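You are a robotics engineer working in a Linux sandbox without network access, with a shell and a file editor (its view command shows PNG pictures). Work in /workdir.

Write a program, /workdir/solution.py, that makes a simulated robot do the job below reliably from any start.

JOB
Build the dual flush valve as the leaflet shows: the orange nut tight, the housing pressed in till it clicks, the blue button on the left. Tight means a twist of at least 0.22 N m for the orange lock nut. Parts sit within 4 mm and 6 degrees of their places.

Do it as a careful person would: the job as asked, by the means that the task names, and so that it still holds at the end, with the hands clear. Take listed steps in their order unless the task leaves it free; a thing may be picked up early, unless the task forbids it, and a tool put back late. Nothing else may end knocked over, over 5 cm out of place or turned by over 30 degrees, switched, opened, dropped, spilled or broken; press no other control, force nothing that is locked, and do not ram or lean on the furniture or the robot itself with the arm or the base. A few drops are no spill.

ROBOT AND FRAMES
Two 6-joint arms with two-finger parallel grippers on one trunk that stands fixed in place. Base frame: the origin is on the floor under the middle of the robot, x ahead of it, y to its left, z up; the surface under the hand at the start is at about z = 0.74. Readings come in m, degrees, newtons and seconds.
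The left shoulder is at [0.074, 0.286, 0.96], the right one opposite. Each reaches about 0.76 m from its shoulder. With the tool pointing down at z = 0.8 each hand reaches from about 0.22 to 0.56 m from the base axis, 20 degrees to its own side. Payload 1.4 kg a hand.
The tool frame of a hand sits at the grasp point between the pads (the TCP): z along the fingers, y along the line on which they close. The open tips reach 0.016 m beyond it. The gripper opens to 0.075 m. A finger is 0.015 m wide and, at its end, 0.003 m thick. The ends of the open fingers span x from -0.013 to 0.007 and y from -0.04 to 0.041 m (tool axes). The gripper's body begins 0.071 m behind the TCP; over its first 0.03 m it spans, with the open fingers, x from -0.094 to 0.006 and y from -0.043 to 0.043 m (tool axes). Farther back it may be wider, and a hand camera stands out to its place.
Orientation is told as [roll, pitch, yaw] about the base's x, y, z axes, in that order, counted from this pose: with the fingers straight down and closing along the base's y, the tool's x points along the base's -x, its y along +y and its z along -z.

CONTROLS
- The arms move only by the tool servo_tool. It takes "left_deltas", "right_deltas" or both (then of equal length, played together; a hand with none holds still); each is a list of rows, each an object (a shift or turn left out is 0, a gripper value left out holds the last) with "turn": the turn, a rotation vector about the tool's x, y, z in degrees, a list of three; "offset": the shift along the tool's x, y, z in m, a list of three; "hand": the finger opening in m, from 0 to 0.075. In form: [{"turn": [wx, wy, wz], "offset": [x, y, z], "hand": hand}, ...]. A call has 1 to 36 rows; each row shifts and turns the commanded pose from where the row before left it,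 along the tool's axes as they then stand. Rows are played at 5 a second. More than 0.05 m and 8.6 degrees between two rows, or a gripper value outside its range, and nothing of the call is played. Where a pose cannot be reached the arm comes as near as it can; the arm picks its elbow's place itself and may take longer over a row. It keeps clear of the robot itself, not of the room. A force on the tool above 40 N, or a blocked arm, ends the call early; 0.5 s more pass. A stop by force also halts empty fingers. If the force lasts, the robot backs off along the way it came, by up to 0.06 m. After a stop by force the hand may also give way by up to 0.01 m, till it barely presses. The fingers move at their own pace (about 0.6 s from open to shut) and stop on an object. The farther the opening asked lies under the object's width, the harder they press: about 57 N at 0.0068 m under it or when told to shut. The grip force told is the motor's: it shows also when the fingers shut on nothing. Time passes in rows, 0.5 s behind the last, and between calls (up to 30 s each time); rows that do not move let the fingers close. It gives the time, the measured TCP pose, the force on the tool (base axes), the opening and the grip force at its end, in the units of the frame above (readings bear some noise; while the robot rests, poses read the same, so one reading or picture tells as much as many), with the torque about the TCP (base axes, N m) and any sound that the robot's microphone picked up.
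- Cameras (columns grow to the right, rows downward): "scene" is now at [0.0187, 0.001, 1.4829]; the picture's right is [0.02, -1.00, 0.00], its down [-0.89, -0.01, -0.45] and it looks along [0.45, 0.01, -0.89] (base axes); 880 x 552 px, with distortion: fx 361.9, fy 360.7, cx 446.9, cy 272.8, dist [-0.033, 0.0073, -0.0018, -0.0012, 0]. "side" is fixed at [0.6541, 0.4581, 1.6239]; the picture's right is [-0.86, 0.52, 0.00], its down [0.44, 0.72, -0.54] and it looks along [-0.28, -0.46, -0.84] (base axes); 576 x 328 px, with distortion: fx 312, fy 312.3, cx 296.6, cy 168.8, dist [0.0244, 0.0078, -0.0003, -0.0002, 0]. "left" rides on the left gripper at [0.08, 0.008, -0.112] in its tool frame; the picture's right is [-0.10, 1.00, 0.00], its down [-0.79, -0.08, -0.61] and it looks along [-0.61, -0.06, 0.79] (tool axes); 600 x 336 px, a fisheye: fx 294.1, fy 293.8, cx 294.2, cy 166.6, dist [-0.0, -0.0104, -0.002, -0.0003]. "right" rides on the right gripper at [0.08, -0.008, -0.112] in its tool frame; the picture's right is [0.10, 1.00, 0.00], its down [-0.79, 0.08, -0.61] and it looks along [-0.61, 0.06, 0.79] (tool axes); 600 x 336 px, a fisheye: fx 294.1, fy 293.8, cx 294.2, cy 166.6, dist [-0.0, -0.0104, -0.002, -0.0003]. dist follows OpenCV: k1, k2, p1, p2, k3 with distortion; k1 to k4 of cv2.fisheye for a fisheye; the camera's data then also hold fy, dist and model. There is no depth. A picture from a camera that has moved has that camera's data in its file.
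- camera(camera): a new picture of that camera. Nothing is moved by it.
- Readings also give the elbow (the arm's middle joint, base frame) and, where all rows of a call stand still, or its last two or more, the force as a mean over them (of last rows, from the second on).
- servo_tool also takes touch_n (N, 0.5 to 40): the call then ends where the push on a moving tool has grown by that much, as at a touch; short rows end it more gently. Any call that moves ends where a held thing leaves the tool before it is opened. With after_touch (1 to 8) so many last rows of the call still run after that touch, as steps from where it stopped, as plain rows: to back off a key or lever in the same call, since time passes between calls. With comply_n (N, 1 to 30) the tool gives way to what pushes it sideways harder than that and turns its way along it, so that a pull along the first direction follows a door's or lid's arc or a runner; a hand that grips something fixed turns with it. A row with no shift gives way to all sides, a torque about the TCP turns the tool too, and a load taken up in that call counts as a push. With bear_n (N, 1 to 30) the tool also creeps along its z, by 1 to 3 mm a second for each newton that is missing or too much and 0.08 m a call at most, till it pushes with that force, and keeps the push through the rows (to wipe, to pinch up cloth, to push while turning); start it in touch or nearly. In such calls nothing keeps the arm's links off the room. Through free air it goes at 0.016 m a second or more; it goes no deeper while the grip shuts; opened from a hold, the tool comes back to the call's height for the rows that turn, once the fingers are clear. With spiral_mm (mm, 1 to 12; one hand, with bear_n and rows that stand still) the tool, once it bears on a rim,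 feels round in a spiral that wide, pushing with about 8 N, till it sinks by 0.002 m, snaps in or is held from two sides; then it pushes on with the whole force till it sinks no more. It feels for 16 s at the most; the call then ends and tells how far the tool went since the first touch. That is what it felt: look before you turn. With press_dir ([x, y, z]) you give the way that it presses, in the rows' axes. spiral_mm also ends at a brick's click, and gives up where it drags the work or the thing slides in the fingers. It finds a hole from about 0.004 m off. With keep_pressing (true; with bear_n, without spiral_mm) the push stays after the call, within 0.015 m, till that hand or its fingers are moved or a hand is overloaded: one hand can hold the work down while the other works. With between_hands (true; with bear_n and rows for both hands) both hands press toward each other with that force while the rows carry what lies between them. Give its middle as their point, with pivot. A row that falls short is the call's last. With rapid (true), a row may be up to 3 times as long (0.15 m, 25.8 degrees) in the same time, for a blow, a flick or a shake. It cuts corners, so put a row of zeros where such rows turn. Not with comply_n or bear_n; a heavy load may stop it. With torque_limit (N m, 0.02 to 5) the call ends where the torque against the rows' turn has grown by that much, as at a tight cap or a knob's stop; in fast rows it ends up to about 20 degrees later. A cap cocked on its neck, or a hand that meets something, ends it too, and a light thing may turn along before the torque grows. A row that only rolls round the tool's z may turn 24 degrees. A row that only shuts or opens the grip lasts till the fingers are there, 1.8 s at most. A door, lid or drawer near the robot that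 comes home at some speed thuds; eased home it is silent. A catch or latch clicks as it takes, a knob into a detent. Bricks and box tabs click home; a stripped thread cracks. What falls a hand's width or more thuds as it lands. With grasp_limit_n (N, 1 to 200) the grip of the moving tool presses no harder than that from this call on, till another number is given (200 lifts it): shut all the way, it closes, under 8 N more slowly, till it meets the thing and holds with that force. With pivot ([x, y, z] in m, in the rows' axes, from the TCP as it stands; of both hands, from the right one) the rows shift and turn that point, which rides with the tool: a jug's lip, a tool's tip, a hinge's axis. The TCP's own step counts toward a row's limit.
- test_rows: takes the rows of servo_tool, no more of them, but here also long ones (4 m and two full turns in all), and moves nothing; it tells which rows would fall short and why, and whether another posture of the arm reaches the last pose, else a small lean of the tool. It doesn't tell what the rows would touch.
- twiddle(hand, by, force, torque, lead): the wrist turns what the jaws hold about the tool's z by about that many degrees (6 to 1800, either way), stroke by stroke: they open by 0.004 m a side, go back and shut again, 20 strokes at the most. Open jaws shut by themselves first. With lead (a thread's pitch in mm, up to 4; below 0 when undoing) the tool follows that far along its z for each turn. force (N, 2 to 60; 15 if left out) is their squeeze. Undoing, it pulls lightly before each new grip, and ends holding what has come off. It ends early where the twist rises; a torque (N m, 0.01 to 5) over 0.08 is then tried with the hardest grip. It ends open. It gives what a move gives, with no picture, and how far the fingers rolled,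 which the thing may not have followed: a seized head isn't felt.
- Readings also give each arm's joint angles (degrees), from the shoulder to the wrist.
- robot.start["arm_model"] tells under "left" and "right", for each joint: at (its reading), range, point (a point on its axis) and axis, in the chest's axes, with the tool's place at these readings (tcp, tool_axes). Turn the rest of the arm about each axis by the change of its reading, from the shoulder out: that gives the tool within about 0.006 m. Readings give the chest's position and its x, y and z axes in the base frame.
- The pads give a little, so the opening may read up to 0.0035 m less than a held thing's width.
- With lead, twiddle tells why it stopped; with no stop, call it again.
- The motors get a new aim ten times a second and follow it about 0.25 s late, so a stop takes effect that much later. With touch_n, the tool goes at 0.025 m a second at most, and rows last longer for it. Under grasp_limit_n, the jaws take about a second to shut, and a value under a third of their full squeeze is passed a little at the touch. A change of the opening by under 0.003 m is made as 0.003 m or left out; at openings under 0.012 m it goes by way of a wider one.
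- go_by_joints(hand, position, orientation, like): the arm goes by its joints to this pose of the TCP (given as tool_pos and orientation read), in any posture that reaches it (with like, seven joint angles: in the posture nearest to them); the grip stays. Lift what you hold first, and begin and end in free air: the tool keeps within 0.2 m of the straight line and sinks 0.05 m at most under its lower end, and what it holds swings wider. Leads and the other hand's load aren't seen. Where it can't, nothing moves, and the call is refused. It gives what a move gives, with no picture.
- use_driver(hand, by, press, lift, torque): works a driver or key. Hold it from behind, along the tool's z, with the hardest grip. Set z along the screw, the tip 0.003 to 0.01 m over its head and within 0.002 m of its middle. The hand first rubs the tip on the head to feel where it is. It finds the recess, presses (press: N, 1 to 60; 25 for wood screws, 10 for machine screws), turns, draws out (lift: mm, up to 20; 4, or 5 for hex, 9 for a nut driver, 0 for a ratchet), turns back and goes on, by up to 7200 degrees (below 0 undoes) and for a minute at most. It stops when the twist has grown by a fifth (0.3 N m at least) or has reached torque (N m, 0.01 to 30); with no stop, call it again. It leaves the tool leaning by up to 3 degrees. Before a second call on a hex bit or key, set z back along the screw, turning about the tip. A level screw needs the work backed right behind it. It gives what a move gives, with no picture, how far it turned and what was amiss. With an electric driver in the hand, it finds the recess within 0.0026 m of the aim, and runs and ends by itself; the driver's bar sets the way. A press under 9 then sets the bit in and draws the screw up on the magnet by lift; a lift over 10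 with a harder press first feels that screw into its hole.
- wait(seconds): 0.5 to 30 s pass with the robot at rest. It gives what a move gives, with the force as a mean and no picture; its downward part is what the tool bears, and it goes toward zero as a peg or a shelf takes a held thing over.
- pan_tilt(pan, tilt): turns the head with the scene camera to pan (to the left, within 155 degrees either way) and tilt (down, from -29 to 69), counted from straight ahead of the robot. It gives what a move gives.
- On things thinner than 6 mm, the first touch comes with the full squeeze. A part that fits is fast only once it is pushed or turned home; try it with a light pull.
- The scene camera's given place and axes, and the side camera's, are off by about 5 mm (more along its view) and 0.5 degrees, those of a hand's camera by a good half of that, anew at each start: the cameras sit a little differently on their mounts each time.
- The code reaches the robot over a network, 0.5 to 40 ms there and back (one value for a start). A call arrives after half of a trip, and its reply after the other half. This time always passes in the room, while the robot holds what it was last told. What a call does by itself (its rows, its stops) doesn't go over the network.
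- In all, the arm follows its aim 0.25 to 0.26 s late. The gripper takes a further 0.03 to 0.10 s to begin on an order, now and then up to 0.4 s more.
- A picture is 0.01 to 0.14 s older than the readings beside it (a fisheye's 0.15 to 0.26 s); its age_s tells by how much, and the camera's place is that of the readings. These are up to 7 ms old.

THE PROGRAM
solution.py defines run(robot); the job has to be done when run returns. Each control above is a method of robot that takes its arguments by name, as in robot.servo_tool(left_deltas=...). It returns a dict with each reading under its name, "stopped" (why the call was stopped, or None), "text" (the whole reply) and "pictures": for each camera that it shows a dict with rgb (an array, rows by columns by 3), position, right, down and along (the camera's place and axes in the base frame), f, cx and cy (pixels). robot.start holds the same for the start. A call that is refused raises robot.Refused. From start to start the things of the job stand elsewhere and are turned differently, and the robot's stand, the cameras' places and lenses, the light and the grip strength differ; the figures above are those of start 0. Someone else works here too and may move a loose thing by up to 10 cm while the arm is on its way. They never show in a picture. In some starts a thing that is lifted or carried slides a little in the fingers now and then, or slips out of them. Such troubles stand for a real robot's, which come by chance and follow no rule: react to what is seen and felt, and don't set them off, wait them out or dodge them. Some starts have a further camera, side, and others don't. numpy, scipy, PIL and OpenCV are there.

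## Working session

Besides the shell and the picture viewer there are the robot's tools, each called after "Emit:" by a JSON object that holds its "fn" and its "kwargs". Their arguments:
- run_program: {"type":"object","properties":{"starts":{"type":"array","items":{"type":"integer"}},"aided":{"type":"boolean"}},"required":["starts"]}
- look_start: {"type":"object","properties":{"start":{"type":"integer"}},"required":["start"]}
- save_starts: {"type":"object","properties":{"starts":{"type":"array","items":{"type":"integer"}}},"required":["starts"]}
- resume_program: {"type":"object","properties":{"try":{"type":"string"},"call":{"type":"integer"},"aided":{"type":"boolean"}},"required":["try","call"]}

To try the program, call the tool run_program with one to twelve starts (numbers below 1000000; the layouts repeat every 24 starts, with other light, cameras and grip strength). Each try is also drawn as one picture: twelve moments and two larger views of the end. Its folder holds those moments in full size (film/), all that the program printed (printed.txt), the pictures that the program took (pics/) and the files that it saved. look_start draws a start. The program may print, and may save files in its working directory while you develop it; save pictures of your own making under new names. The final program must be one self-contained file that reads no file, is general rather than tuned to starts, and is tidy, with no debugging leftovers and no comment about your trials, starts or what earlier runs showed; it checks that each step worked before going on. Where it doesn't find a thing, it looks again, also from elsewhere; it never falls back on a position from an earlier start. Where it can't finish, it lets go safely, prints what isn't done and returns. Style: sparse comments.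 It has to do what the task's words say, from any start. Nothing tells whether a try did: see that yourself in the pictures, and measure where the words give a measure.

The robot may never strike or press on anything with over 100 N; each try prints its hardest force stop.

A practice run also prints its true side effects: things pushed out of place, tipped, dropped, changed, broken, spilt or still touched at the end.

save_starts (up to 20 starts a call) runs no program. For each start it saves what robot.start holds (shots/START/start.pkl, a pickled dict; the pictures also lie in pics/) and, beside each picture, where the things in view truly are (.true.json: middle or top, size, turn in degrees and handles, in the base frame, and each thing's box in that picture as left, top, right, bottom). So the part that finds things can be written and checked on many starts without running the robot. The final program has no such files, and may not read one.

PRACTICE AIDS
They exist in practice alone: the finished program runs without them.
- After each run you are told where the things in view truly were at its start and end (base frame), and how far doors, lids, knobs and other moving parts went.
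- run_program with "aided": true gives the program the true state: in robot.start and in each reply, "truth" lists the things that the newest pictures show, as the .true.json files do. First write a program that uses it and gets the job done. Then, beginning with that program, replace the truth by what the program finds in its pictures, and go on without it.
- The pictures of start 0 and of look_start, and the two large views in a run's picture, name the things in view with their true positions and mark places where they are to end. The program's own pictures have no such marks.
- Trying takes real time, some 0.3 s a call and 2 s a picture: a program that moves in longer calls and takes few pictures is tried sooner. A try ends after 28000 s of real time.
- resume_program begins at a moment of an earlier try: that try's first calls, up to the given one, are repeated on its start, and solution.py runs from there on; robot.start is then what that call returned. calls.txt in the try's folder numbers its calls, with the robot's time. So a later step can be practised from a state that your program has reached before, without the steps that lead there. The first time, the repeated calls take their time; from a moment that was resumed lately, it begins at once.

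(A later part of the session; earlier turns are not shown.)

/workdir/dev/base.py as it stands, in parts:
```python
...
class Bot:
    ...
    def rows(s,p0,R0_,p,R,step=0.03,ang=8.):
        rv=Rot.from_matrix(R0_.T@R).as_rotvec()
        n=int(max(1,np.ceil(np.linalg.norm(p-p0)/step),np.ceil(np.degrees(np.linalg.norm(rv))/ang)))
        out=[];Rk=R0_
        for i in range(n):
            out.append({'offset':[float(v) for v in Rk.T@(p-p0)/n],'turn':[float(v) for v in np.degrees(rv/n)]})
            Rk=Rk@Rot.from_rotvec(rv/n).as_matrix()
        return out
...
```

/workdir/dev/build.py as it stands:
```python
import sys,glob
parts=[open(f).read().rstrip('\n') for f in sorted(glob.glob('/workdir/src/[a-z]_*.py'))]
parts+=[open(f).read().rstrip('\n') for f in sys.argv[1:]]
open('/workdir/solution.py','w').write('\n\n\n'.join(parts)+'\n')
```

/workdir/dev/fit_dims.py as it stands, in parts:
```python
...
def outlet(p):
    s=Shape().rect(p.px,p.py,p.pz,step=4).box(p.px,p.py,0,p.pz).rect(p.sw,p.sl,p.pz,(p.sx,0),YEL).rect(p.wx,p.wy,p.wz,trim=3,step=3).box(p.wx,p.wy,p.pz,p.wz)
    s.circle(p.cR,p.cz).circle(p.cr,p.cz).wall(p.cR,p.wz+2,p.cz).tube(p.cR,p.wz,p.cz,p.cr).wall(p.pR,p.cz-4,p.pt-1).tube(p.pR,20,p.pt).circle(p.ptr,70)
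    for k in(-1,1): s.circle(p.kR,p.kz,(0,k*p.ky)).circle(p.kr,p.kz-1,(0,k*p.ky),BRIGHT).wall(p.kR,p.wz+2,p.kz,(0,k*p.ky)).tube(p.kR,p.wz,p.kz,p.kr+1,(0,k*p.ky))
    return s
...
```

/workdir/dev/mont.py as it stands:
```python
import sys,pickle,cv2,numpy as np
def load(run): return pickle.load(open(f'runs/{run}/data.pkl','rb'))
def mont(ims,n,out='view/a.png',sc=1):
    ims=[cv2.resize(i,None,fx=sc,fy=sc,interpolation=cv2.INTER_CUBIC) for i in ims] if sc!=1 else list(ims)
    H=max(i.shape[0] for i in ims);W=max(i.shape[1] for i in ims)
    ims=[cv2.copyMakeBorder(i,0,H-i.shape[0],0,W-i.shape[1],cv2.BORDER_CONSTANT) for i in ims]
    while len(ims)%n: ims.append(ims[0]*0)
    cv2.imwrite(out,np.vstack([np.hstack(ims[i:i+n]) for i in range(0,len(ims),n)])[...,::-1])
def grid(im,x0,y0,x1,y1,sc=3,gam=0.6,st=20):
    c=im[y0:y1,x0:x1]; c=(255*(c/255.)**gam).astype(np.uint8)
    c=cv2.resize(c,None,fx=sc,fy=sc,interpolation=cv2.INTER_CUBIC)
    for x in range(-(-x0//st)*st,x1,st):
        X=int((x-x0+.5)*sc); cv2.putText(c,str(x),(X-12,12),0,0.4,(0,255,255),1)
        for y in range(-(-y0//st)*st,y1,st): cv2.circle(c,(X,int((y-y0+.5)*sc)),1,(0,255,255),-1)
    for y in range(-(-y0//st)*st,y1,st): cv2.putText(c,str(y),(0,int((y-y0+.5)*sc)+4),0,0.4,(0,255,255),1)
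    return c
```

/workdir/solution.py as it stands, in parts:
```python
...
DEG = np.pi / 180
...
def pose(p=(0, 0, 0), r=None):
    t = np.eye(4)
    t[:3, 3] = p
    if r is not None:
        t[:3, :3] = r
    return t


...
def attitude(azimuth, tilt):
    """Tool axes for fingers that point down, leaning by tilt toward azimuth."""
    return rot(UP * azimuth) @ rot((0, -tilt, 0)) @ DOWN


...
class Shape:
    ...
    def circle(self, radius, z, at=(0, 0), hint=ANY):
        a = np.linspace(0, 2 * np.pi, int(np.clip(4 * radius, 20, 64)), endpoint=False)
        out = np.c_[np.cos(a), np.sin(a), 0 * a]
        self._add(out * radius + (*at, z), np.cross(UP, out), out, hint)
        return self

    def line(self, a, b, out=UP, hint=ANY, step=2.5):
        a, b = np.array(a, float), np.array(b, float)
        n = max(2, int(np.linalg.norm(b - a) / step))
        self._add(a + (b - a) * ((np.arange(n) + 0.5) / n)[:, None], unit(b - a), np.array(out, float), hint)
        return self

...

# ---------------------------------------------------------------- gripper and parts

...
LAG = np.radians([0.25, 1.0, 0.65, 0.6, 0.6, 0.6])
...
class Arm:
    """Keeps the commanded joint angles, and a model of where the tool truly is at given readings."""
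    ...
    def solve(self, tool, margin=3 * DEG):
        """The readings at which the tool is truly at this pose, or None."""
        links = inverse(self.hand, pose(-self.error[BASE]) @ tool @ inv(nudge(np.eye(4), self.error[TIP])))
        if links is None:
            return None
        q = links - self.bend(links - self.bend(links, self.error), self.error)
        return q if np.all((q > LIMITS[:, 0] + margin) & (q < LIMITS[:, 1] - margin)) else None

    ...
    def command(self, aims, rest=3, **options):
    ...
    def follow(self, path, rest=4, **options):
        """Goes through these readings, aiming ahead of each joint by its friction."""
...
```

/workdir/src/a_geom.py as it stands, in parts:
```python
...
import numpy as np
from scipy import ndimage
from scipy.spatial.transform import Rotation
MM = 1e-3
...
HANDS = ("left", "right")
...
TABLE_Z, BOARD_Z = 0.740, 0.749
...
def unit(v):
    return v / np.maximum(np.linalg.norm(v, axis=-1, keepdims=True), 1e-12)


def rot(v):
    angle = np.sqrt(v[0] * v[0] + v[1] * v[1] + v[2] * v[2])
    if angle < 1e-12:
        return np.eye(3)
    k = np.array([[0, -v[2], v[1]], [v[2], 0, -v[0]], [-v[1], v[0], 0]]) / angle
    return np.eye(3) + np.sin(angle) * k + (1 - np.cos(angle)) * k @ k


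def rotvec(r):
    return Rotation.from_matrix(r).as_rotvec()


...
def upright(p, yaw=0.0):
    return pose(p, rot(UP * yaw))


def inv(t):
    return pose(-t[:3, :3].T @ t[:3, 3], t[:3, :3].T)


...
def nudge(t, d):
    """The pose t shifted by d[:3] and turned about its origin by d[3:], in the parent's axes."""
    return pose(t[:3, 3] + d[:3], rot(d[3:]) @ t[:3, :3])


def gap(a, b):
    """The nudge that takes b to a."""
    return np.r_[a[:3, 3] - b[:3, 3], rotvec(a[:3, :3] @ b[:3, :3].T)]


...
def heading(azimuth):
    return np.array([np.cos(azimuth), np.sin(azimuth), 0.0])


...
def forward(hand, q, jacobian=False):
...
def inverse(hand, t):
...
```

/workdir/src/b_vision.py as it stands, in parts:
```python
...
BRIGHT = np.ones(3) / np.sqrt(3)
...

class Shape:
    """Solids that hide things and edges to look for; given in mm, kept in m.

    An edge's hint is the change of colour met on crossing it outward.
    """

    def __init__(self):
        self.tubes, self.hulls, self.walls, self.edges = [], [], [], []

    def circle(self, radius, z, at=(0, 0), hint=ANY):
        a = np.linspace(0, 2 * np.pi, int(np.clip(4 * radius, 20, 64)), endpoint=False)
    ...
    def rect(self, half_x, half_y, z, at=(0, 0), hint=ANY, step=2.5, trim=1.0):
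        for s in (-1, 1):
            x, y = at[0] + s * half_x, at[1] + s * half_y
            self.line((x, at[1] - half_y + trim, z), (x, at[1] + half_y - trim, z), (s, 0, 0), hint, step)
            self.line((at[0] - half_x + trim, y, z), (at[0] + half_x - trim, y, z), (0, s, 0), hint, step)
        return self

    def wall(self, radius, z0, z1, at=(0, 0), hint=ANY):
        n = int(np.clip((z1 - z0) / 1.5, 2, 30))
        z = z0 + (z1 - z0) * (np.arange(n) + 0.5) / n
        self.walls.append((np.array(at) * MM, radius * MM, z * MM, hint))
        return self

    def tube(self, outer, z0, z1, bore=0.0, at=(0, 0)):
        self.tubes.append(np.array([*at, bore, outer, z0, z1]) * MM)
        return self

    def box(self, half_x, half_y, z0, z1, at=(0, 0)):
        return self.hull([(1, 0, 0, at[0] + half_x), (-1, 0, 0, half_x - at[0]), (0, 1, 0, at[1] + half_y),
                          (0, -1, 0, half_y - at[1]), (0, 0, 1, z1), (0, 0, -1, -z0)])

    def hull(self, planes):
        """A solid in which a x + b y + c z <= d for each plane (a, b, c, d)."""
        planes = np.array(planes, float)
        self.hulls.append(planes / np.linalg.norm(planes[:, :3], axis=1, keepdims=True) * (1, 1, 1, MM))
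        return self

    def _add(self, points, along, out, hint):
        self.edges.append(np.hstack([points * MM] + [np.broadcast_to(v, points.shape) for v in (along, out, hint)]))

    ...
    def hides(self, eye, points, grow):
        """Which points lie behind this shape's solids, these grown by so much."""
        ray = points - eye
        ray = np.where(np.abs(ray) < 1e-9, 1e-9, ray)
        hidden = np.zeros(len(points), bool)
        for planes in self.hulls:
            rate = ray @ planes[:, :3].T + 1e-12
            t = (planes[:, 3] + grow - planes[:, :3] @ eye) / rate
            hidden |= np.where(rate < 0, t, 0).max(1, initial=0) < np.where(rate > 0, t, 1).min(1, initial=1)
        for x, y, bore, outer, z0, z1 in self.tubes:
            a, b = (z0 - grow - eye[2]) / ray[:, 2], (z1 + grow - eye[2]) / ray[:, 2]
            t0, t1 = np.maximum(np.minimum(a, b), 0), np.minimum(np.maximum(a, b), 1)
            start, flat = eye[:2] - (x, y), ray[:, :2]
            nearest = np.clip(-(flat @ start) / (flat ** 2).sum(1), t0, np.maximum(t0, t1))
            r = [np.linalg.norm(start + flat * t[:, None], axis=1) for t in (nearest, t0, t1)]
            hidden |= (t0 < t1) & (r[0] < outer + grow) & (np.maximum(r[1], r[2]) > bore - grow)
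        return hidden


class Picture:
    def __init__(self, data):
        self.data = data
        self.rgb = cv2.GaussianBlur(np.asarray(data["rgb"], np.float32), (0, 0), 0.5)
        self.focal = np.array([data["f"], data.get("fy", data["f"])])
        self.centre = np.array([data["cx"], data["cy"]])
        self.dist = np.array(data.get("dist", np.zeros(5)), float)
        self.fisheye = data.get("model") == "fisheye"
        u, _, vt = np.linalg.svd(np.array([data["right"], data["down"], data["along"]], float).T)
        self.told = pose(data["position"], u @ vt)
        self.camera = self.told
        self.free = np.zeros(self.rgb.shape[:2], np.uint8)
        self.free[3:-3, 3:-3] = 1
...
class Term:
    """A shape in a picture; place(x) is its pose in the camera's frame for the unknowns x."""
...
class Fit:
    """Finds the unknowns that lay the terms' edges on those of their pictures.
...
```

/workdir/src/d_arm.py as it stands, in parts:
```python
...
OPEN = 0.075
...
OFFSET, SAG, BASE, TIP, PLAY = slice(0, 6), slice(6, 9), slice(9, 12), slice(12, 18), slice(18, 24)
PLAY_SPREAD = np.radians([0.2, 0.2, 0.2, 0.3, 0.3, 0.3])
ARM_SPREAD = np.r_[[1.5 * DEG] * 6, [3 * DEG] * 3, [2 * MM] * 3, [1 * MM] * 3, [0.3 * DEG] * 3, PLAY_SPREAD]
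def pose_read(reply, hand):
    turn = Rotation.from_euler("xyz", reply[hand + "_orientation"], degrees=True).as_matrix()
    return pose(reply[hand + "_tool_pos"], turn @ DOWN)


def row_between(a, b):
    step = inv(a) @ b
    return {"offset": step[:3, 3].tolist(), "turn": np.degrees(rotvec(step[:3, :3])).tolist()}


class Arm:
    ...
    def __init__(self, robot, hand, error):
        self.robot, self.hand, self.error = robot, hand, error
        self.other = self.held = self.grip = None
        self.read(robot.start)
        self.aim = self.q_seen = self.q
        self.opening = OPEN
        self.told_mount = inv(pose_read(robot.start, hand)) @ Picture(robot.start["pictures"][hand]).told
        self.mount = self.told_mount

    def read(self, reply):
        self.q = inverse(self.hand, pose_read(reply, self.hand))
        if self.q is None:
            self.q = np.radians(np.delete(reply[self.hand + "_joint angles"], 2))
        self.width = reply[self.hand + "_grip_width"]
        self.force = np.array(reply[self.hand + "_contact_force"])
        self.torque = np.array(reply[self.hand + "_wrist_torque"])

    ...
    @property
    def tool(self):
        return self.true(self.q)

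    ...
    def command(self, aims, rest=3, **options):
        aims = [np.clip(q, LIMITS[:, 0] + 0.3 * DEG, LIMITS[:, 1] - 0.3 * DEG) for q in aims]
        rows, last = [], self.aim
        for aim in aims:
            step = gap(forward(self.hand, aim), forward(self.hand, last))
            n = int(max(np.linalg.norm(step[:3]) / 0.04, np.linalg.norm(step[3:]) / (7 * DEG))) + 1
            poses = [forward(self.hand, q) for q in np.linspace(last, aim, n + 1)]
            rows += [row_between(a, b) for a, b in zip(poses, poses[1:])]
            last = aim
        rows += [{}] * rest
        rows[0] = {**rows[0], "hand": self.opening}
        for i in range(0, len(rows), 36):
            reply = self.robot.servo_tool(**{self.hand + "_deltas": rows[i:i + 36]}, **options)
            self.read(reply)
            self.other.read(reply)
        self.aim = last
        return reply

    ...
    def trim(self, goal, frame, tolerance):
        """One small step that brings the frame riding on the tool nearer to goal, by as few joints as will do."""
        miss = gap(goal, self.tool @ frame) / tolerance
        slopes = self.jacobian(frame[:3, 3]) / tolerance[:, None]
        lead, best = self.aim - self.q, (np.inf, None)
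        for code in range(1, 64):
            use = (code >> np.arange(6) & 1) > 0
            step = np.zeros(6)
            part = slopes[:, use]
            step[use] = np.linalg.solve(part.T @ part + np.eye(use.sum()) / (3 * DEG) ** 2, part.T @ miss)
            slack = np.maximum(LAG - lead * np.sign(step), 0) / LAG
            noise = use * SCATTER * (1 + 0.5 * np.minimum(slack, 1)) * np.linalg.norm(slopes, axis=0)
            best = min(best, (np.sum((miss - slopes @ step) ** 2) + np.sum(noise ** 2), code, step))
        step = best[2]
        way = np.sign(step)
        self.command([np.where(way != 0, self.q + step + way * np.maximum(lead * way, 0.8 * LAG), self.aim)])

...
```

View /workdir/view/a.png

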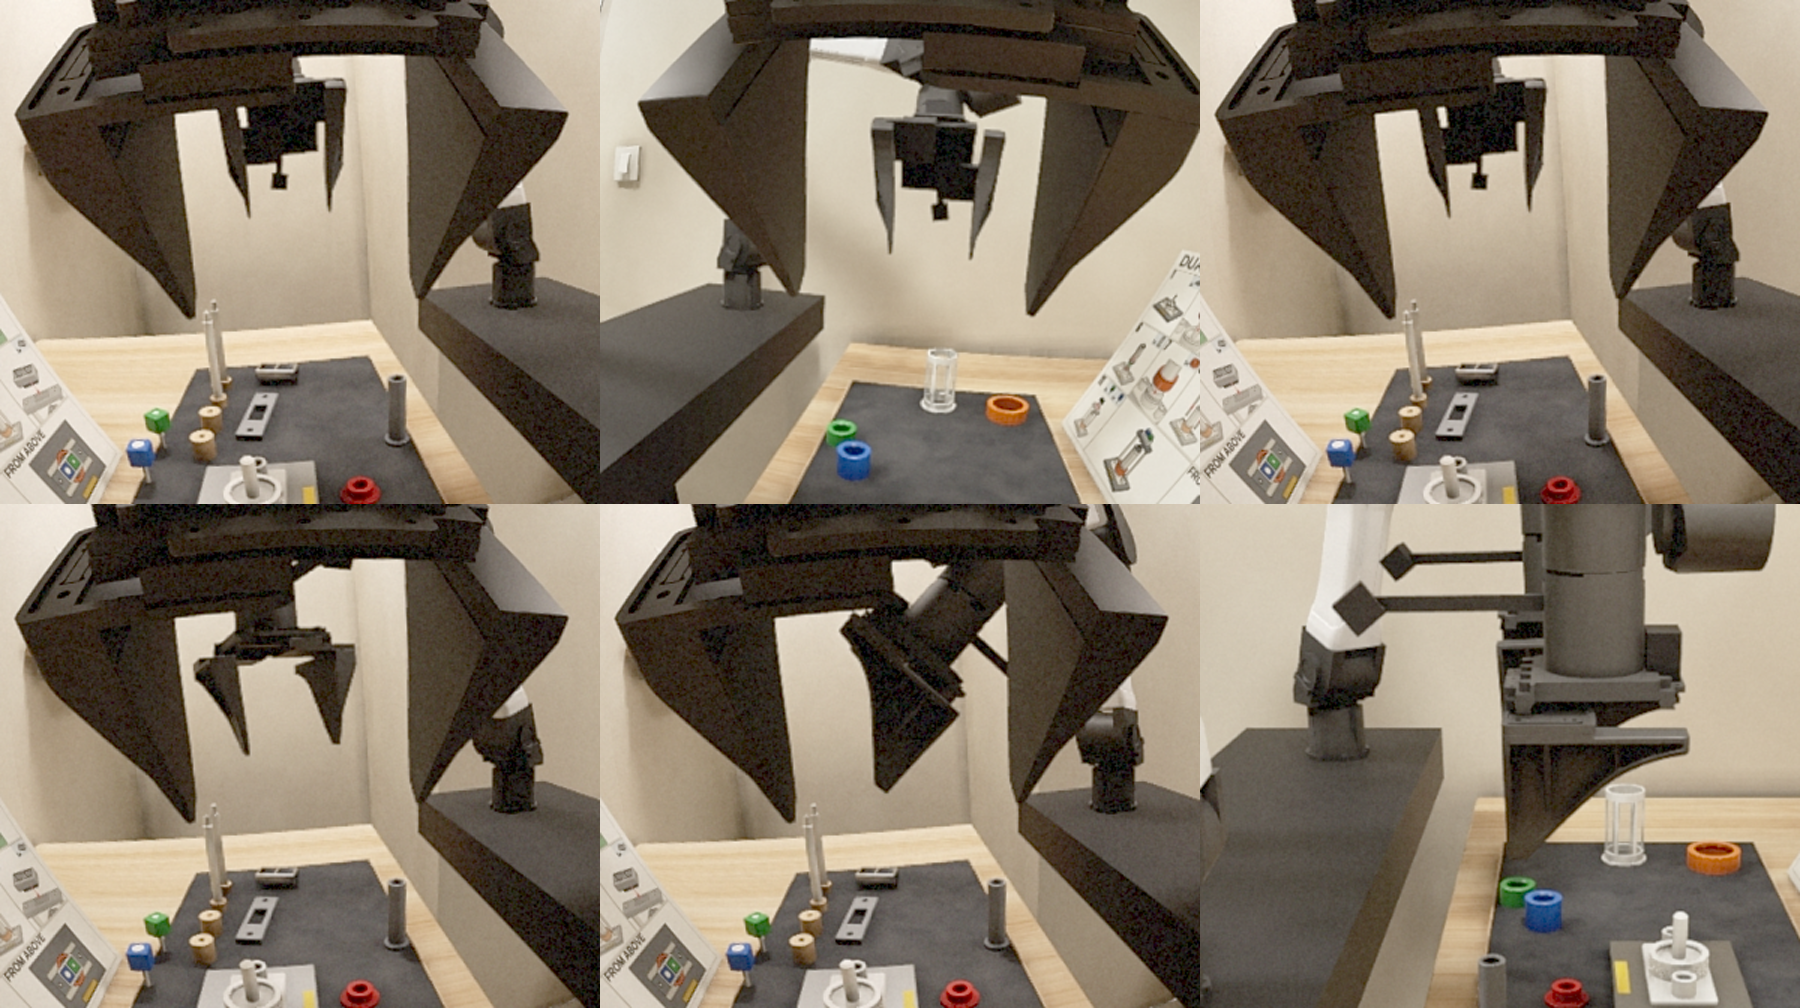

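```bash
cd /workdir
cat > dev/exp2.py <<'E'
import pickle
def run(robot):
    L,R=Arm(robot,'left',np.zeros(24)),Arm(robot,'right',np.zeros(24)); L.other=R; R.other=L
    def go(a,p,az,t):
        q=a.solve(pose(p,attitude(az*DEG,t*DEG))); a.follow(np.linspace(a.q,q,int(np.abs(q-a.q).max()/(4*DEG))+3)[1:])
    go(L,[.3,.35,1.0],0,0); go(R,[.40,-.08,.95],35,15)
    log=[]; a0=R.q.copy(); R.command([a0-2*DEG],5)
    for c in np.r_[np.arange(-2,1.5,.05),np.arange(1.5,-2,-.05)]:
        R.command([a0+c*DEG],2); log.append(('ramp',R.aim,R.q))
    rng=np.random.default_rng(0)
    for c in np.cumsum(rng.normal(size=30)*.25):
        R.command([a0+c*DEG+LAG*k for k in(1.6,-1.5,1.4,-1.3,1.2,-1.1,1,-.9,.8,-.7,.6,0)],2); log.append(('dither',R.aim,R.q))
    for c in np.cumsum(rng.normal(size=30)*.25):
        R.command([a0+c*DEG-LAG*2.2]*3+[a0+c*DEG+LAG],5); log.append(('oneside',R.aim-LAG,R.q))
    pickle.dump((a0,log),open('data.pkl','wb'))
E
python dev/build.py dev/exp2.py
cat > dev/plot.py <<'E'
import cv2,numpy as np
def panel(series,w=500,h=330,title='',lim=None):
    im=np.full((h,w,3),255,np.uint8); X=np.concatenate([s[0] for s in series]);Y=np.concatenate([s[1] for s in series])
    x0,x1,y0,y1=lim or (X.min(),X.max(),Y.min(),Y.max())
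    f=lambda x,y:(int(35+(x-x0)/(x1-x0+1e-9)*(w-45)),int(h-20-(y-y0)/(y1-y0+1e-9)*(h-35)))
    for v in np.linspace(y0,y1,6): cv2.line(im,f(x0,v),f(x1,v),(225,)*3); cv2.putText(im,'%.2f'%v,(0,f(x0,v)[1]),0,.35,(0,0,0))
    for v in np.linspace(x0,x1,6): cv2.line(im,f(v,y0),f(v,y1),(225,)*3); cv2.putText(im,'%.2f'%v,(f(v,y0)[0]-15,h-5),0,.35,(0,0,0))
    for k,s in enumerate(series):
        c=[(200,0,0),(0,140,0),(0,0,220),(200,120,0),(140,0,160),(0,150,150)][k%6]; P=[f(a,b) for a,b in zip(s[0],s[1])]
        for p in P: cv2.circle(im,p,2,c,-1)
        if len(s)<3:
            for a,b in zip(P,P[1:]): cv2.line(im,a,b,c)
    cv2.putText(im,title,(45,14),0,.5,(0,0,0)); return im
E
```

```text
(no output)
```

Emit:
{"fn": "run_program", "kwargs": {"starts": [9]}}

```text
start 9: the program ran to its end; ended at 355 s after 203 calls; force stops 0; side effects: none; picture: runs/008_start9/film.png
truly, at the start (base frame, m): red valve seal middle [0.316, -0.092, 0.756], turned -19.0 degrees; overflow tube middle [0.261, -0.18, 0.789], turned -58.0 degrees; green valve float middle [0.267, 0.128, 0.759], turned -102.0 degrees; blue valve float middle [0.294, 0.067, 0.764], turned -100.0 degrees; float cage middle [0.381, 0.256, 0.79], turned -118.0 degrees; bridge leg middle [0.475, -0.31, 0.817], turned -90.0 degrees; bridge leg middle [0.475, -0.37, 0.817], turned -90.0 degrees; valve bridge middle [0.418, -0.265, 0.754], turned 81.0 degrees; blue push button middle [0.528, -0.131, 0.773], turned 94.0 degrees; green push button middle [0.528, -0.201, 0.773], turned 147.0 degrees; orange lock nut middle [0.479, 0.236, 0.758], turned 139.0 degrees; button housing middle [0.395, -0.383, 0.761], turned -13.0 degrees; flush valve outlet middle [0.41, -0.07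, 0.784], turned -90.0 degrees; black work board middle [0.39, -0.07, 0.757], turned -90.0 degrees; valve leaflet middle [0.666, 0.021, 0.873], turned -87.0 degrees
truly, at the end (base frame, m): red valve seal middle [0.316, -0.092, 0.756], turned -19.0 degrees; overflow tube middle [0.261, -0.18, 0.789], turned -58.0 degrees; green valve float middle [0.267, 0.128, 0.759], turned -102.0 degrees; blue valve float middle [0.294, 0.067, 0.764], turned -100.0 degrees; float cage middle [0.381, 0.256, 0.79], turned -118.0 degrees; bridge leg middle [0.475, -0.31, 0.817], turned -90.0 degrees; bridge leg middle [0.475, -0.37, 0.817], turned -90.0 degrees; valve bridge middle [0.418, -0.265, 0.754], turned 81.0 degrees; blue push button middle [0.528, -0.131, 0.773], turned 94.0 degrees; green push button middle [0.528, -0.201, 0.773], turned 147.0 degrees; orange lock nut middle [0.479, 0.236, 0.758], turned 139.0 degrees; button housing middle [0.395, -0.383, 0.761], turned -13.0 degrees; flush valve outlet middle [0.41, -0.07, 0.784], turned -90.0 degrees; black work board middle [0.39, -0.07, 0.757], turned -90.0 degrees; valve leaflet middle [0.666, 0.021, 0.873], turned -87.0 degrees
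```

```bash
cd /workdir && python - <<'E'
exec(open('dev/vis.py').read()); from plot import panel
a0,log=load('008_start9')
g=lambda k:(np.array([(l[1]-a0)/DEG for l in log if l[0]==k]),np.array([(l[2]-a0)/DEG for l in log if l[0]==k]))
A,Q=g('ramp'); B,P=g('dither'); C,R=g('oneside')
mont([panel([(A[:,j],Q[:,j]),(B[:,j],P[:,j],0),(C[:,j],R[:,j],0)],title='J%d'%(j+1)) for j in range(6)],3)
print('dither',(P-B).mean(0),(P-B).std(0)); print('oneside',(R-C).mean(0),(R-C).std(0))
E
```

```text
dither [ 0.01  0.21 -0.11  0.29  0.1   0.06] [0.14 0.25 0.27 0.17 0.13 0.07]
oneside [ 0.01  0.04 -0.02  0.1   0.13  0.26] [0.13 0.37 0.42 0.29 0.1  0.18]
```

View /workdir/view/a.png

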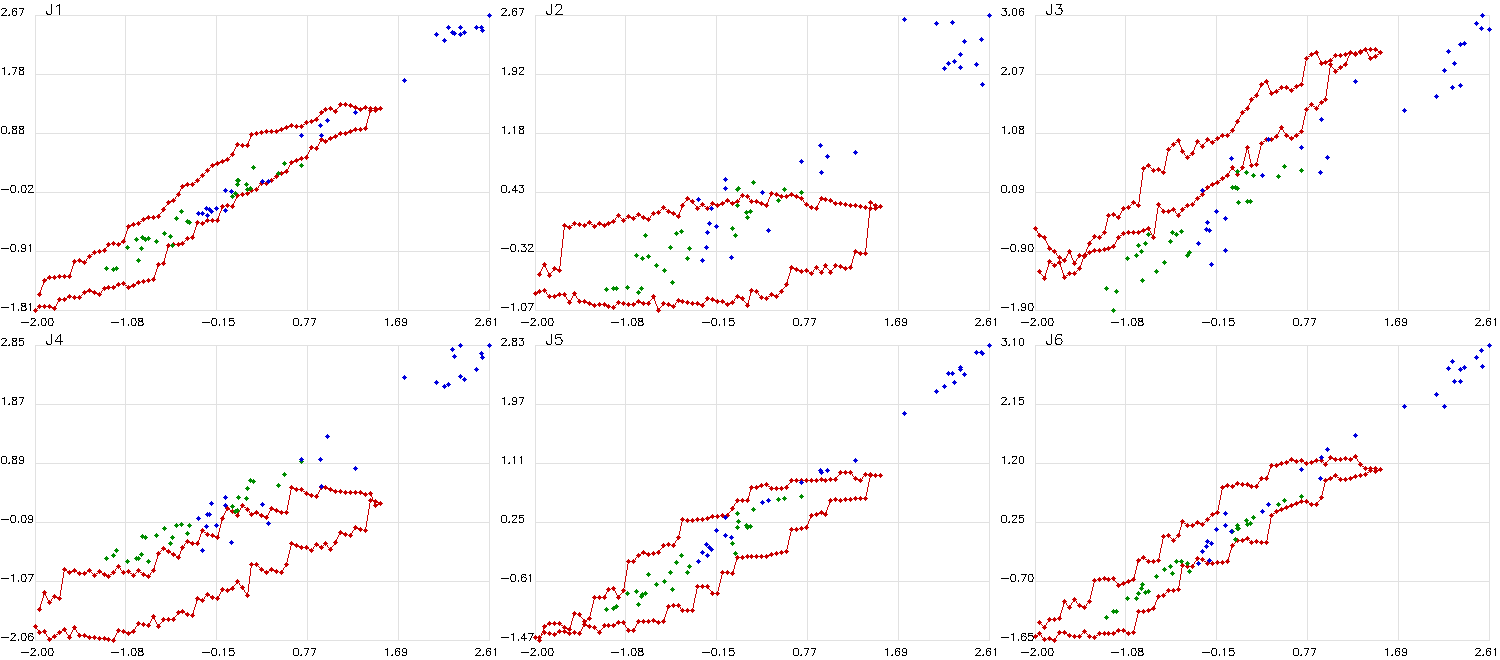

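```bash
cd /workdir && sed -n 5,7p runs/008_start9/calls.txt | cut -c1-400; python - <<'E'
exec(open('dev/vis.py').read()); from plot import panel
a0,log=load('008_start9')
log=[l for l in log if l[0]=='ramp']
Q=np.array([l[2] for l in log]); A=np.array([l[1] for l in log])
print(row_between(forward('right',A[3]),forward('right',A[4])))
for do,dt in((9,9),(4,9),(4,2),(9,1),(4,1),(3,1)):
    T=forward('right',A[0]); C=[A[0]]
    for a,b in zip(A,A[1:]):
        r=row_between(forward('right',a),forward('right',b))
        T=T@pose(np.round(r['offset'],do),rot(np.round(r['turn'],dt)*DEG)); C.append(inverse('right',T))
    C=np.array(C); E=(Q-C)/DEG
    print(do,dt,'up',E[40:50].mean(0),E[60:70].mean(0),'down',E[115:125].mean(0),E[130:].mean(0))
E
```

```text
5 11.5 s servo_tool
6 12.7 s servo_tool
7 13.8 s servo_tool
{'offset': [0.0005872691587957002, 0.0002754553917798108, 0.0004757567950735009], 'turn': [0.0228795124675129, 0.15387873612549294, 0.010208247585992324]}
9 9 up [-0.2  -1.13  0.49 -1.23 -0.5  -0.2 ] [-0.27 -1.54  1.1  -1.43 -0.58 -0.23] down [0.42 1.09 1.04 0.08 0.57 0.43] [0.46 1.44 0.52 0.57 0.48 0.51]
4 9 up [-0.41 -1.01 -0.07 -0.79 -0.55 -0.41] [-0.5  -1.3   0.2  -0.77 -0.62 -0.45] down [0.33 1.12 0.9  0.18 0.54 0.35] [0.44 1.44 0.54 0.55 0.47 0.49]
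4 2 up [-0.4  -0.89 -0.25 -0.6  -0.52 -0.43] [-0.5  -1.17  0.   -0.56 -0.62 -0.45] down [0.34 1.19 0.79 0.29 0.56 0.34] [0.44 1.46 0.51 0.58 0.49 0.5 ]
9 1 up [ 0.2  -3.19  3.69 -4.52  0.71  0.64] [ 0.38 -4.42  5.56 -6.1   1.36  0.99] down [ 0.58  0.11  2.57 -1.46  1.06  0.82] [0.5  1.17 0.94 0.16 0.6  0.62]
4 1 up [-0.01 -3.03  3.1  -4.07  0.67  0.43] [ 0.16 -4.13  4.59 -5.42  1.33  0.77] down [ 0.49  0.14  2.43 -1.35  1.04  0.74] [0.48 1.16 0.97 0.14 0.59 0.6 ]
3 1 up [ 2.18  2.31 -0.97 -5.43  1.12  2.57] [ 3.19  3.54 -1.08 -7.52  1.74  3.77] down [ 1.51  2.64  0.35 -1.81  1.33  1.72] [0.75 1.85 0.31 0.1  0.68 0.85]
```

```bash
cd /workdir
python - <<'E'
import re
s=open('/workdir/src/b_vision.py').read()
s=s[:s.index('# ---------------------------------------------------------------- gripper and parts')].rstrip()+'\n' if '# ---------------------------------------------------------------- gripper and parts' in s else s
s=s.replace('''        self.tubes, self.hulls, self.walls, self.edges = [], [], [], []
''','''        self.tubes, self.hulls, self.walls, self.edges = [], [], [], []
        self.skin = np.zeros((0, 3))
''')
s=s.replace('''        self.tubes.append(np.array([*at, bore, outer, z0, z1]) * MM)
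        return self

    def box(self, half_x, half_y, z0, z1, at=(0, 0)):
        return self.hull(''','''        self.tubes.append(np.array([*at, bore, outer, z0, z1]) * MM)
        self._cover([(*at, z) + outer * heading(a) for z in ticks(z0, z1) for a in np.arange(16) * np.pi / 8])
        return self

    def block(self, half_x, half_y, z0, z1, at=(0, 0)):
        """A box with all its edges."""
        for x in (-half_x, half_x):
            for y in (-half_y, half_y):
                self.line((at[0] + x, at[1] + y, z0 + 1), (at[0] + x, at[1] + y, z1 - 1), (x, y, 0))
        return self.rect(half_x, half_y, z0, at).rect(half_x, half_y, z1, at).box(half_x, half_y, z0, z1, at)

    def box(self, half_x, half_y, z0, z1, at=(0, 0)):
        self._cover([(at[0] + x, at[1] + y, z)
                     for x in ticks(-half_x, half_x) for y in ticks(-half_y, half_y) for z in (z0, z1)])
        return self.hull(''')
s=s.replace('''    def _add(self, points''','''    def _cover(self, points):
        self.skin = np.vstack([self.skin, np.array(points) * MM])
        self.middle = (self.skin.min(0) + self.skin.max(0)) / 2
        self.radius = np.linalg.norm(self.skin - self.middle, axis=1).max()

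    def _add(self, points''')
s=s.replace('''        return hidden


class Picture''','''        return hidden

    def distance(self, points):
        """About how far each point lies outside the solids."""
        nearest = np.full(len(points), np.inf)
        for planes in self.hulls:
            beyond = points @ planes[:, :3].T - planes[:, 3]
            nearest = np.minimum(nearest, outside(beyond))
        for x, y, bore, outer, z0, z1 in self.tubes:
            r, z = np.hypot(points[:, 0] - x, points[:, 1] - y), points[:, 2]
            nearest = np.minimum(nearest, outside(np.c_[r - outer, (bore or -1) - r, z0 - z, z - z1]))
        return nearest


class Picture''')
s=s.replace('''class Shape:''','''def ticks(a, b):
    return np.linspace(a, b, int(np.clip((b - a) / 8 + 2, 2, 16)))


def outside(beyond):
    return np.linalg.norm(np.maximum(beyond, 0), axis=1) + np.minimum(beyond.max(1), 0)


class Shape:''')
open('/workdir/src/b_vision.py','w').write(s)

s=open('/workdir/src/d_arm.py').read()
s=s.replace('''    return {"offset": step[:3, 3].tolist(), "turn": np.degrees(rotvec(step[:3, :3])).tolist()}
''','''    return {"offset": step[:3, 3].round(4).tolist(), "turn": np.degrees(rotvec(step[:3, :3])).round(2).tolist()}
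''')
s=s.replace('''            poses = [forward(self.hand, q) for q in np.linspace(last, aim, n + 1)]
            rows += [row_between(a, b) for a, b in zip(poses, poses[1:])]
''','''            for q in np.linspace(last, aim, n + 1)[1:]:
                rows.append(row_between(self.ordered, forward(self.hand, q)))
                self.ordered = self.ordered @ pose(rows[-1]["offset"], rot(np.radians(rows[-1]["turn"])))
''')
s=s.replace('''        self.opening = OPEN
''','''        self.ordered = pose_read(robot.start, hand)
        self.opening = OPEN
''')
open('/workdir/src/d_arm.py','w').write(s)
E
tail -5 src/b_vision.py; head -3 src/c_shapes.py
cat > src/c_shapes.py <<'E'
# ---------------------------------------------------------------- gripper, fixtures and parts

FINGER_TIP = 16 * MM
FINGER_BACK = np.array([(6.6, 2.9, 15), (6.8, 4.25, 7), (6.9, 5.6, -1), (7.0, 7.0, -10), (7.1, 10.65, -20),
                        (7.2, 14.35, -29), (7.3, 17.55, -37), (7.4, 20.8, -45), (7.5, 23.8, -53)])
FINGER_FACE = np.array([(-2.8, 2.1, 14), (-9.9, 2.1, 8), (-16.7, 2.05, 2), (-24.75, 2, -8), (-33.7, 1.95, -19),
                        (-42.6, 1.9, -30)])


def finger_edges(width):
    shape, w = Shape(), width / 2 / MM
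    for s in (-1, 1):
        for path, out in ((FINGER_BACK, s), (FINGER_FACE, -s)):
            path = (path + (0, w, 0)) * (1, s, 1)
            for a, b in zip(path, path[1:]):
                shape.line(a, b, (0, out, 0), BRIGHT, 2.0)
        for k in (0.6, 0.7):
            shape.line((6.1, s * (w + k), 16), (6.1, s * (w + k + 1.3), 16), (1, 0, 1), BRIGHT)
    return shape


@lru_cache(None)
def gripper_solid(millimetres):
    shape, w = Shape(), millimetres / 2
    for s in (-1, 1):
        common = [(1, 0, 0, 7), (0, -s, 0, -w - 1.5), (-1, 0, 0.87, 19.5), (0, 0, 1, 16), (0, 0, -1, 75)]
        shape.hull(common + [(0, s, 0.165, w + 5.4)])
        shape.hull(common + [(0, s, 0.4, w + 3), (0, s, 0, w + 27)])
    return shape.box(50, 64, -90, -63, (-42, 0)).tube(30, -200, -90, 0, (-44, 0))


@lru_cache(None)
def gripper_balls(millimetres):
    """Rows of centre and radius that outline the gripper, its camera and the wrist."""
    w, balls = millimetres / 2 + 1.5, []
    for z in (16, 13, 10, 6, 2, -3, -9, -16, -24, -32, -40, -48, -56):
        thick = np.interp(-z, -FINGER_BACK[:, 2], FINGER_BACK[:, 1]) - 1.5
        far = np.interp(-z, (-16, -2, 30, 48), (-1, -17, -48, -90))
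        for k in np.linspace(0, 1, int((6.6 - far) / (5 if z > 0 else 10)) + 2):
            for y in (w, w + thick * (1 - 0.5 * k)):
                balls += [(6.6 + (far - 6.6) * k, s * y, z, 0) for s in (-1, 1)]
    span = max(w + 18, 42)
    balls += [(x, y, -74, 8) for x in np.linspace(-86, -2, 8) for y in np.linspace(-span, span, 9)]
    balls += [(x, 0, -120, 5) for x in range(0, 80, 10)] + [(86, y, -119, 14) for y in (-8, 8)]
    balls += [(-44, 0, z, 36) for z in (-110, -130, -150, -170)]
    return np.array(balls) * MM


SOCKET_Y = 45.0
PEGS = ((65, -115), (65, -165))
HOLDERS = ((65, -240), (65, -300))
MAT_X, MAT_HALF = -20.4, (147.1, 387.9)
STRIP = np.array([-46.7, 0, 11.6])


def outlet_shape():
    s = Shape().rect(55, 75, 11.6, step=4).box(55, 75, 0, 11.6)
    s.rect(5.2, 30, STRIP[2], STRIP[:2], -unit(np.array([1, 0.8, -1.8])))
    s.rect(27, 56.1, 17.2, trim=3, step=3).box(27, 56.1, 11.6, 17.2)
    s.circle(25, 35.5).circle(19, 35.5).wall(25, 19, 35.5).tube(25, 17.2, 35.5, 19).tube(19, 17.2, 28)
    s.wall(6, 31.5, 67).circle(4.2, 70).tube(6, 20, 68.5)
    for at in ((0, SOCKET_Y), (0, -SOCKET_Y)):
        s.circle(10, 34.8, at).circle(6.2, 33.8, at, BRIGHT).wall(10, 19, 34.8, at).tube(10, 17.2, 34.8, 7.2, at)
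    return s


def board_shape():
    s = Shape().rect(*MAT_HALF, 0, (MAT_X, 0), BRIGHT, 8).box(150, 390, -9, 0, (MAT_X, 0))
    for at in PEGS:
        s.circle(13, 25.6, at).circle(2.9, 25.6, at, BRIGHT).wall(13, 2, 25.6, at).tube(13, 0, 25.6, 2.9, at)
    for at in HOLDERS:
        s.circle(11.1, 13.7, at).wall(11.1, 1, 13.7, at).tube(11.1, 0, 13.7, 6.2, at)
    return s


def sleeve(shape, outer, z0, z1, bore):
    return shape.circle(outer, z0).circle(outer, z1).wall(outer, z0, z1).tube(outer, z0, z1, bore)


def seal_shape():
    s = sleeve(Shape(), 17.8, 0, 4.1, 6.5)
    return s.circle(12, 14.8).wall(12, 4.1, 14.8).tube(12, 0, 14.8, 6.5).circle(6.5, 14.8).circle(6.5, 0)


def tube_shape():
    s = sleeve(Shape(), 14, 0, 5.7, 6.5)
    return s.circle(10, 80).wall(10, 5.7, 80).tube(10, 0, 80, 6.5).circle(6.5, 80).circle(6.5, 0)


def float_shape(height):
    return sleeve(Shape(), 17.5, 0, height, 11.3).circle(11.3, height - 0.3).circle(11.3, 0.3)


def cage_shape():
    s = sleeve(sleeve(Shape(), 24.7, 0, 4, 18.5), 21.5, 73, 82, 18.5)
    return s.circle(18.5, 82).circle(18.5, 0).wall(21.5, 8, 73).tube(21.5, 4, 73, 18.5)


def nut_shape():
    return sleeve(Shape(), 28.7, 0, 19, 25.3).tube(28.7, 15, 19, 22).circle(22, 19).circle(25.3, 0)


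def leg_shape():
    s = Shape().wall(6, 1, 125.3).circle(6, 125.3).circle(6, 0).tube(6, 0, 125.3)
    return s.wall(3.5, 125.3, 135).circle(3, 136).tube(3.2, 125.3, 136)


def bridge_shape():
    s = Shape()
    for z in (0, 11):
        s.rect(15.5, 55.5, z, trim=3).rect(9.3, 21.4, z, hint=BRIGHT)
        s.circle(3.9, z, (0, SOCKET_Y), BRIGHT).circle(3.9, z, (0, -SOCKET_Y), BRIGHT)
    return s.box(15.5, 55.5, 0, 11)


def housing_shape():
    s = Shape().rect(17, 30, 24, trim=2).rect(17, 30, 8, trim=2).box(17, 30, 8, 24).block(9, 21, 0, 8)
    for y in (-13.8, 13.8):
        s.rect(12.2, 12.6, 24, (0, y), BRIGHT)
    return s


def button_shape(dot):
    return Shape().block(11.2, 11.2, 26, 48).circle(dot, 48, hint=-BRIGHT).wall(2.5, 1, 26).tube(2.5, 0, 26)
E
sed -i 's/^import cv2$/from functools import lru_cache\n\nimport cv2/' src/a_geom.py
cat > src/e_scene.py <<'E'
# ---------------------------------------------------------------- what is known of the scene

def spread(centre, sizes, origin):
    """Nudges of a frame at origin that shift and turn it about the pose centre by these mm and degrees."""
    r = centre[:3, :3]
    swing = np.cross(r.T, origin - centre[:3, 3]).T
    return np.block([[r, swing], [np.zeros((3, 3)), r]]) * (np.array(sizes) * np.repeat([MM, DEG], 3))


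class Fixture:
    def __init__(self, shape, state):
        self.shape, self.state, self.parent = shape, state, None

    @property
    def pose(self):
        return upright((self.state[0], self.state[1], BOARD_Z), self.state[2])


class Part:
    """A part rides on its parent: the board, the outlet or an arm."""

    def __init__(self, name, shape):
        self.name, self.shape = name, shape
        self.parent = self.local = None

    @property
    def pose(self):
        return self.parent.pose @ self.local

    def attach(self, parent, world):
        self.parent, self.local = parent, inv(parent.pose) @ world


class Scene:
    """One Kalman filter over both arms' errors and the places of board and outlet."""

    def __init__(self, robot):
        self.robot = robot
        self.state = np.r_[np.zeros(48), 0.46, 0.03, 0, 0.46, 0.03, 0]
        self.cov = np.diag(np.r_[ARM_SPREAD, ARM_SPREAD, np.zeros(6)] ** 2)
        self.arms = [Arm(robot, hand, self.state[24 * i:24 * i + 24]) for i, hand in enumerate(HANDS)]
        self.arms[0].other, self.arms[1].other = self.arms[::-1]
        self.board, self.outlet = Fixture(board_shape(), self.state[48:51]), Fixture(outlet_shape(), self.state[51:])
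        self.anchors = self.arms + [self.board, self.outlet]
        self.parts = []

    def loosen(self, shift, turn, apart=0.1):
        """Allows for board and outlet having moved, together and a share of that apart."""
        self.cov[48:, 48:] += np.kron([[1, 1], [1, 1 + apart ** 2]], np.diag([shift, shift, turn]) ** 2)

    def shoot(self, arm):
        picture = Picture(self.robot.camera(camera=arm.hand)["pictures"][arm.hand])
        picture.arm = arm
        return picture

    def _age(self):
        keep, fresh = np.ones(54), np.zeros(54)
        for i, arm in enumerate(self.arms):
            share = np.exp(-np.abs(arm.q - arm.q_seen) / (12 * DEG) - 0.003)
            keep[24 * i:][PLAY], fresh[24 * i:][PLAY] = share, (1 - share ** 2) * PLAY_SPREAD ** 2
            arm.q_seen = arm.q
        self.state *= keep
        self.cov = self.cov * np.outer(keep, keep) + np.diag(fresh)
        self.loosen(0.05 * MM, 0.02 * DEG, 1.0)

    def _nudges(self, change):
        """How a change of the state would nudge the anchors."""
        before, kept = [a.pose for a in self.anchors], self.state.copy()
        self.state += change
        after = [a.pose for a in self.anchors]
        self.state[:] = kept
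        return np.concatenate([gap(a, b) for a, b in zip(after, before)])

    def screens(self, things, place):
        out = [(thing, thing.shape, place(thing), 1 * MM) for thing in things]
        return out + [(arm, gripper_solid(round(arm.width / MM)), place(arm), 1.5 * MM) for arm in self.arms]

    def fit(self, pictures, free=None, tries=60):
        """Fits board, outlet and the free parts, each with its spread, to new pictures. Nothing is taken over yet."""
        free = free or {}
        self._age()
        values, vectors = np.linalg.eigh(self.cov)
        root = vectors * np.sqrt(np.maximum(values, 0))
        u, s, vt = np.linalg.svd(np.array([self._nudges(1e-3 * c) for c in root.T]).T / 1e-3, full_matrices=False)
        things = self.anchors + list(free)
        known = [self.board, self.outlet] + [part for part in self.parts if part.parent]
        start = {thing: thing.pose for thing in self.anchors}

        def world(thing, x):
            base = start[thing] if thing in start else world(thing.parent, x) @ thing.local
            return nudge(base, x[6 * things.index(thing):][:6]) if thing in things else base

        terms = []
        for picture in pictures:
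            def place(thing, arm=picture.arm):
                return lambda x: inv(world(arm, x) @ arm.mount) @ world(thing, x)
            screens = self.screens(known, place)
            for thing in things[2:]:
                terms.append(Term(picture, thing.shape, place(thing), [s[1:] for s in screens if s[0] is not thing]))
                terms[-1].thing = thing
        fit = Fit(terms, block_diag((u * s)[:, :18], *free.values()), tries)
        fit.gain, fit.poses = root @ vt[:18].T, {thing: world(thing, fit.x) for thing in things}
        return fit

    def accept(self, fit):
        self.state += fit.gain @ fit.z[:18]
        self.cov -= fit.gain @ (np.eye(18) - np.linalg.inv(fit.info)[:18, :18]) @ fit.gain.T
        for thing, world in fit.poses.items():
            if thing.parent:
                thing.local = inv(fit.poses[thing.parent]) @ world
        for term in fit.terms:
            term.picture.camera = inv(fit.poses[self.board]) @ fit.poses[term.picture.arm] @ term.picture.arm.mount
E
sed -i 's/^from scipy import ndimage$/from scipy import ndimage\nfrom scipy.linalg import block_diag/' src/a_geom.py
sed -i 's/    def tool(self):/    def pose(self):/; s/self\.tool @/self.pose @/g; s/self.other = self.held = self.grip = None/self.other = self.parent = None/' src/d_arm.py
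cat dev/fit_finger.py
```

```text
        self.support = draw[best].mean()
        self.miss, self.draw = miss[best], draw[best]
        self.supports = [d.mean() if len(d) else 0.0 for d in np.split(draw[best], np.cumsum(self.counts)[:-1])]


# ---------------------------------------------------------------- gripper and parts

def gripper(width):
exec(open('dev/vis.py').read())
ZS=[15,7,-1,-10,-20,-29,-37,-45,-53]; TH=np.array([2.6,3.7,5,6.5,10,13.5,17,20,23.3]); XN=6.
ZI=[14,8,2,-8,-19,-30]; XI=np.array([-1,-5,-9,-16,-23,-30.])
def make(d,w):
    sh=Shape(); th=TH+d[:9]; xi=XI+d[9:15]; xn=XN+d[15]+d[16]*(np.array(ZS)-16)/-70
    for s in(-1,1):
        for i in range(8): sh.line((xn[i],s*(w+th[i]),ZS[i]),(xn[i+1],s*(w+th[i+1]),ZS[i+1]),(0,s,0),BRIGHT,2.)
        if w>5:
          for i in range(5): sh.line((xi[i],s*(w+d[17]+d[18]*(16-ZI[i])/50),ZI[i]),(xi[i+1],s*(w+d[17]+d[18]*(16-ZI[i+1])/50),ZI[i+1]),(0,-s,0),BRIGHT,2.)
        for k in range(2): sh.line((xn[0]+d[19],s*(w+.6+.1*k),16),(xn[0]+d[19],s*(w+1.9+.1*k),16),(1,0,1),BRIGHT,2.)
    return sh
groups=[]
for s in range(24):
    d=pickle.load(open(f'shots/{s}/start.pkl','rb'))
    for h in HANDS: groups.append((h,[(d['pictures'][h],d[h+'_grip_width'])]))
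S=load('006_start9')['shots']
groups[18]=('left',[(S[i]['pic'],S[i]['read']['left_grip_width']) for i in (3,4,5,7,8,9)])
groups[19]=('right',[(S[i]['pic'],S[i]['read']['right_grip_width']) for i in (24,25,26,28,37,38)])
N=20; sp=np.r_[[2]*9,[3]*6,1,3,.5,1,2,np.tile([3*MM]*3+[.3*DEG]*3,48)]
x=np.zeros(len(sp)); terms=[]
for g,(h,ps) in enumerate(groups):
    c=N+6*g; ts=[]
    for data,w in ps:
        p=Picture(data)
        ts.append(Term(p,make(np.zeros(N),w*500),lambda x,h=h:inv(nudge(mount0(h),x))))
        terms.append(DimTerm(p,lambda x,w=w:make(x[:N],w*500),lambda x,h=h,c=c:inv(nudge(mount0(h),x[c:c+6])),range(c,c+6),range(N)))
    x[c:c+6]=Fit(ts,sp[c:c+6]).x
for it in range(5):
    f=Fit(terms,sp,0,x); x=f.x
    print(TH+x[:9],XI+x[9:15],x[15:N],f.support,np.median(abs(f.miss)))
M=x[N:].reshape(-1,6)/([MM]*3+[DEG]*3); print(M[0::2].mean(0),M[1::2].mean(0),M.std(0)); print(np.sqrt(np.diag(f.cov))[N:N+6]/([MM]*3+[DEG]*3)); print(M[18:20])
print(np.round(f.supports,2))
mont([draw([terms[i]],x,2,(294,200,330,170)) for i in (0,1,3,20,21,26)],2)
```

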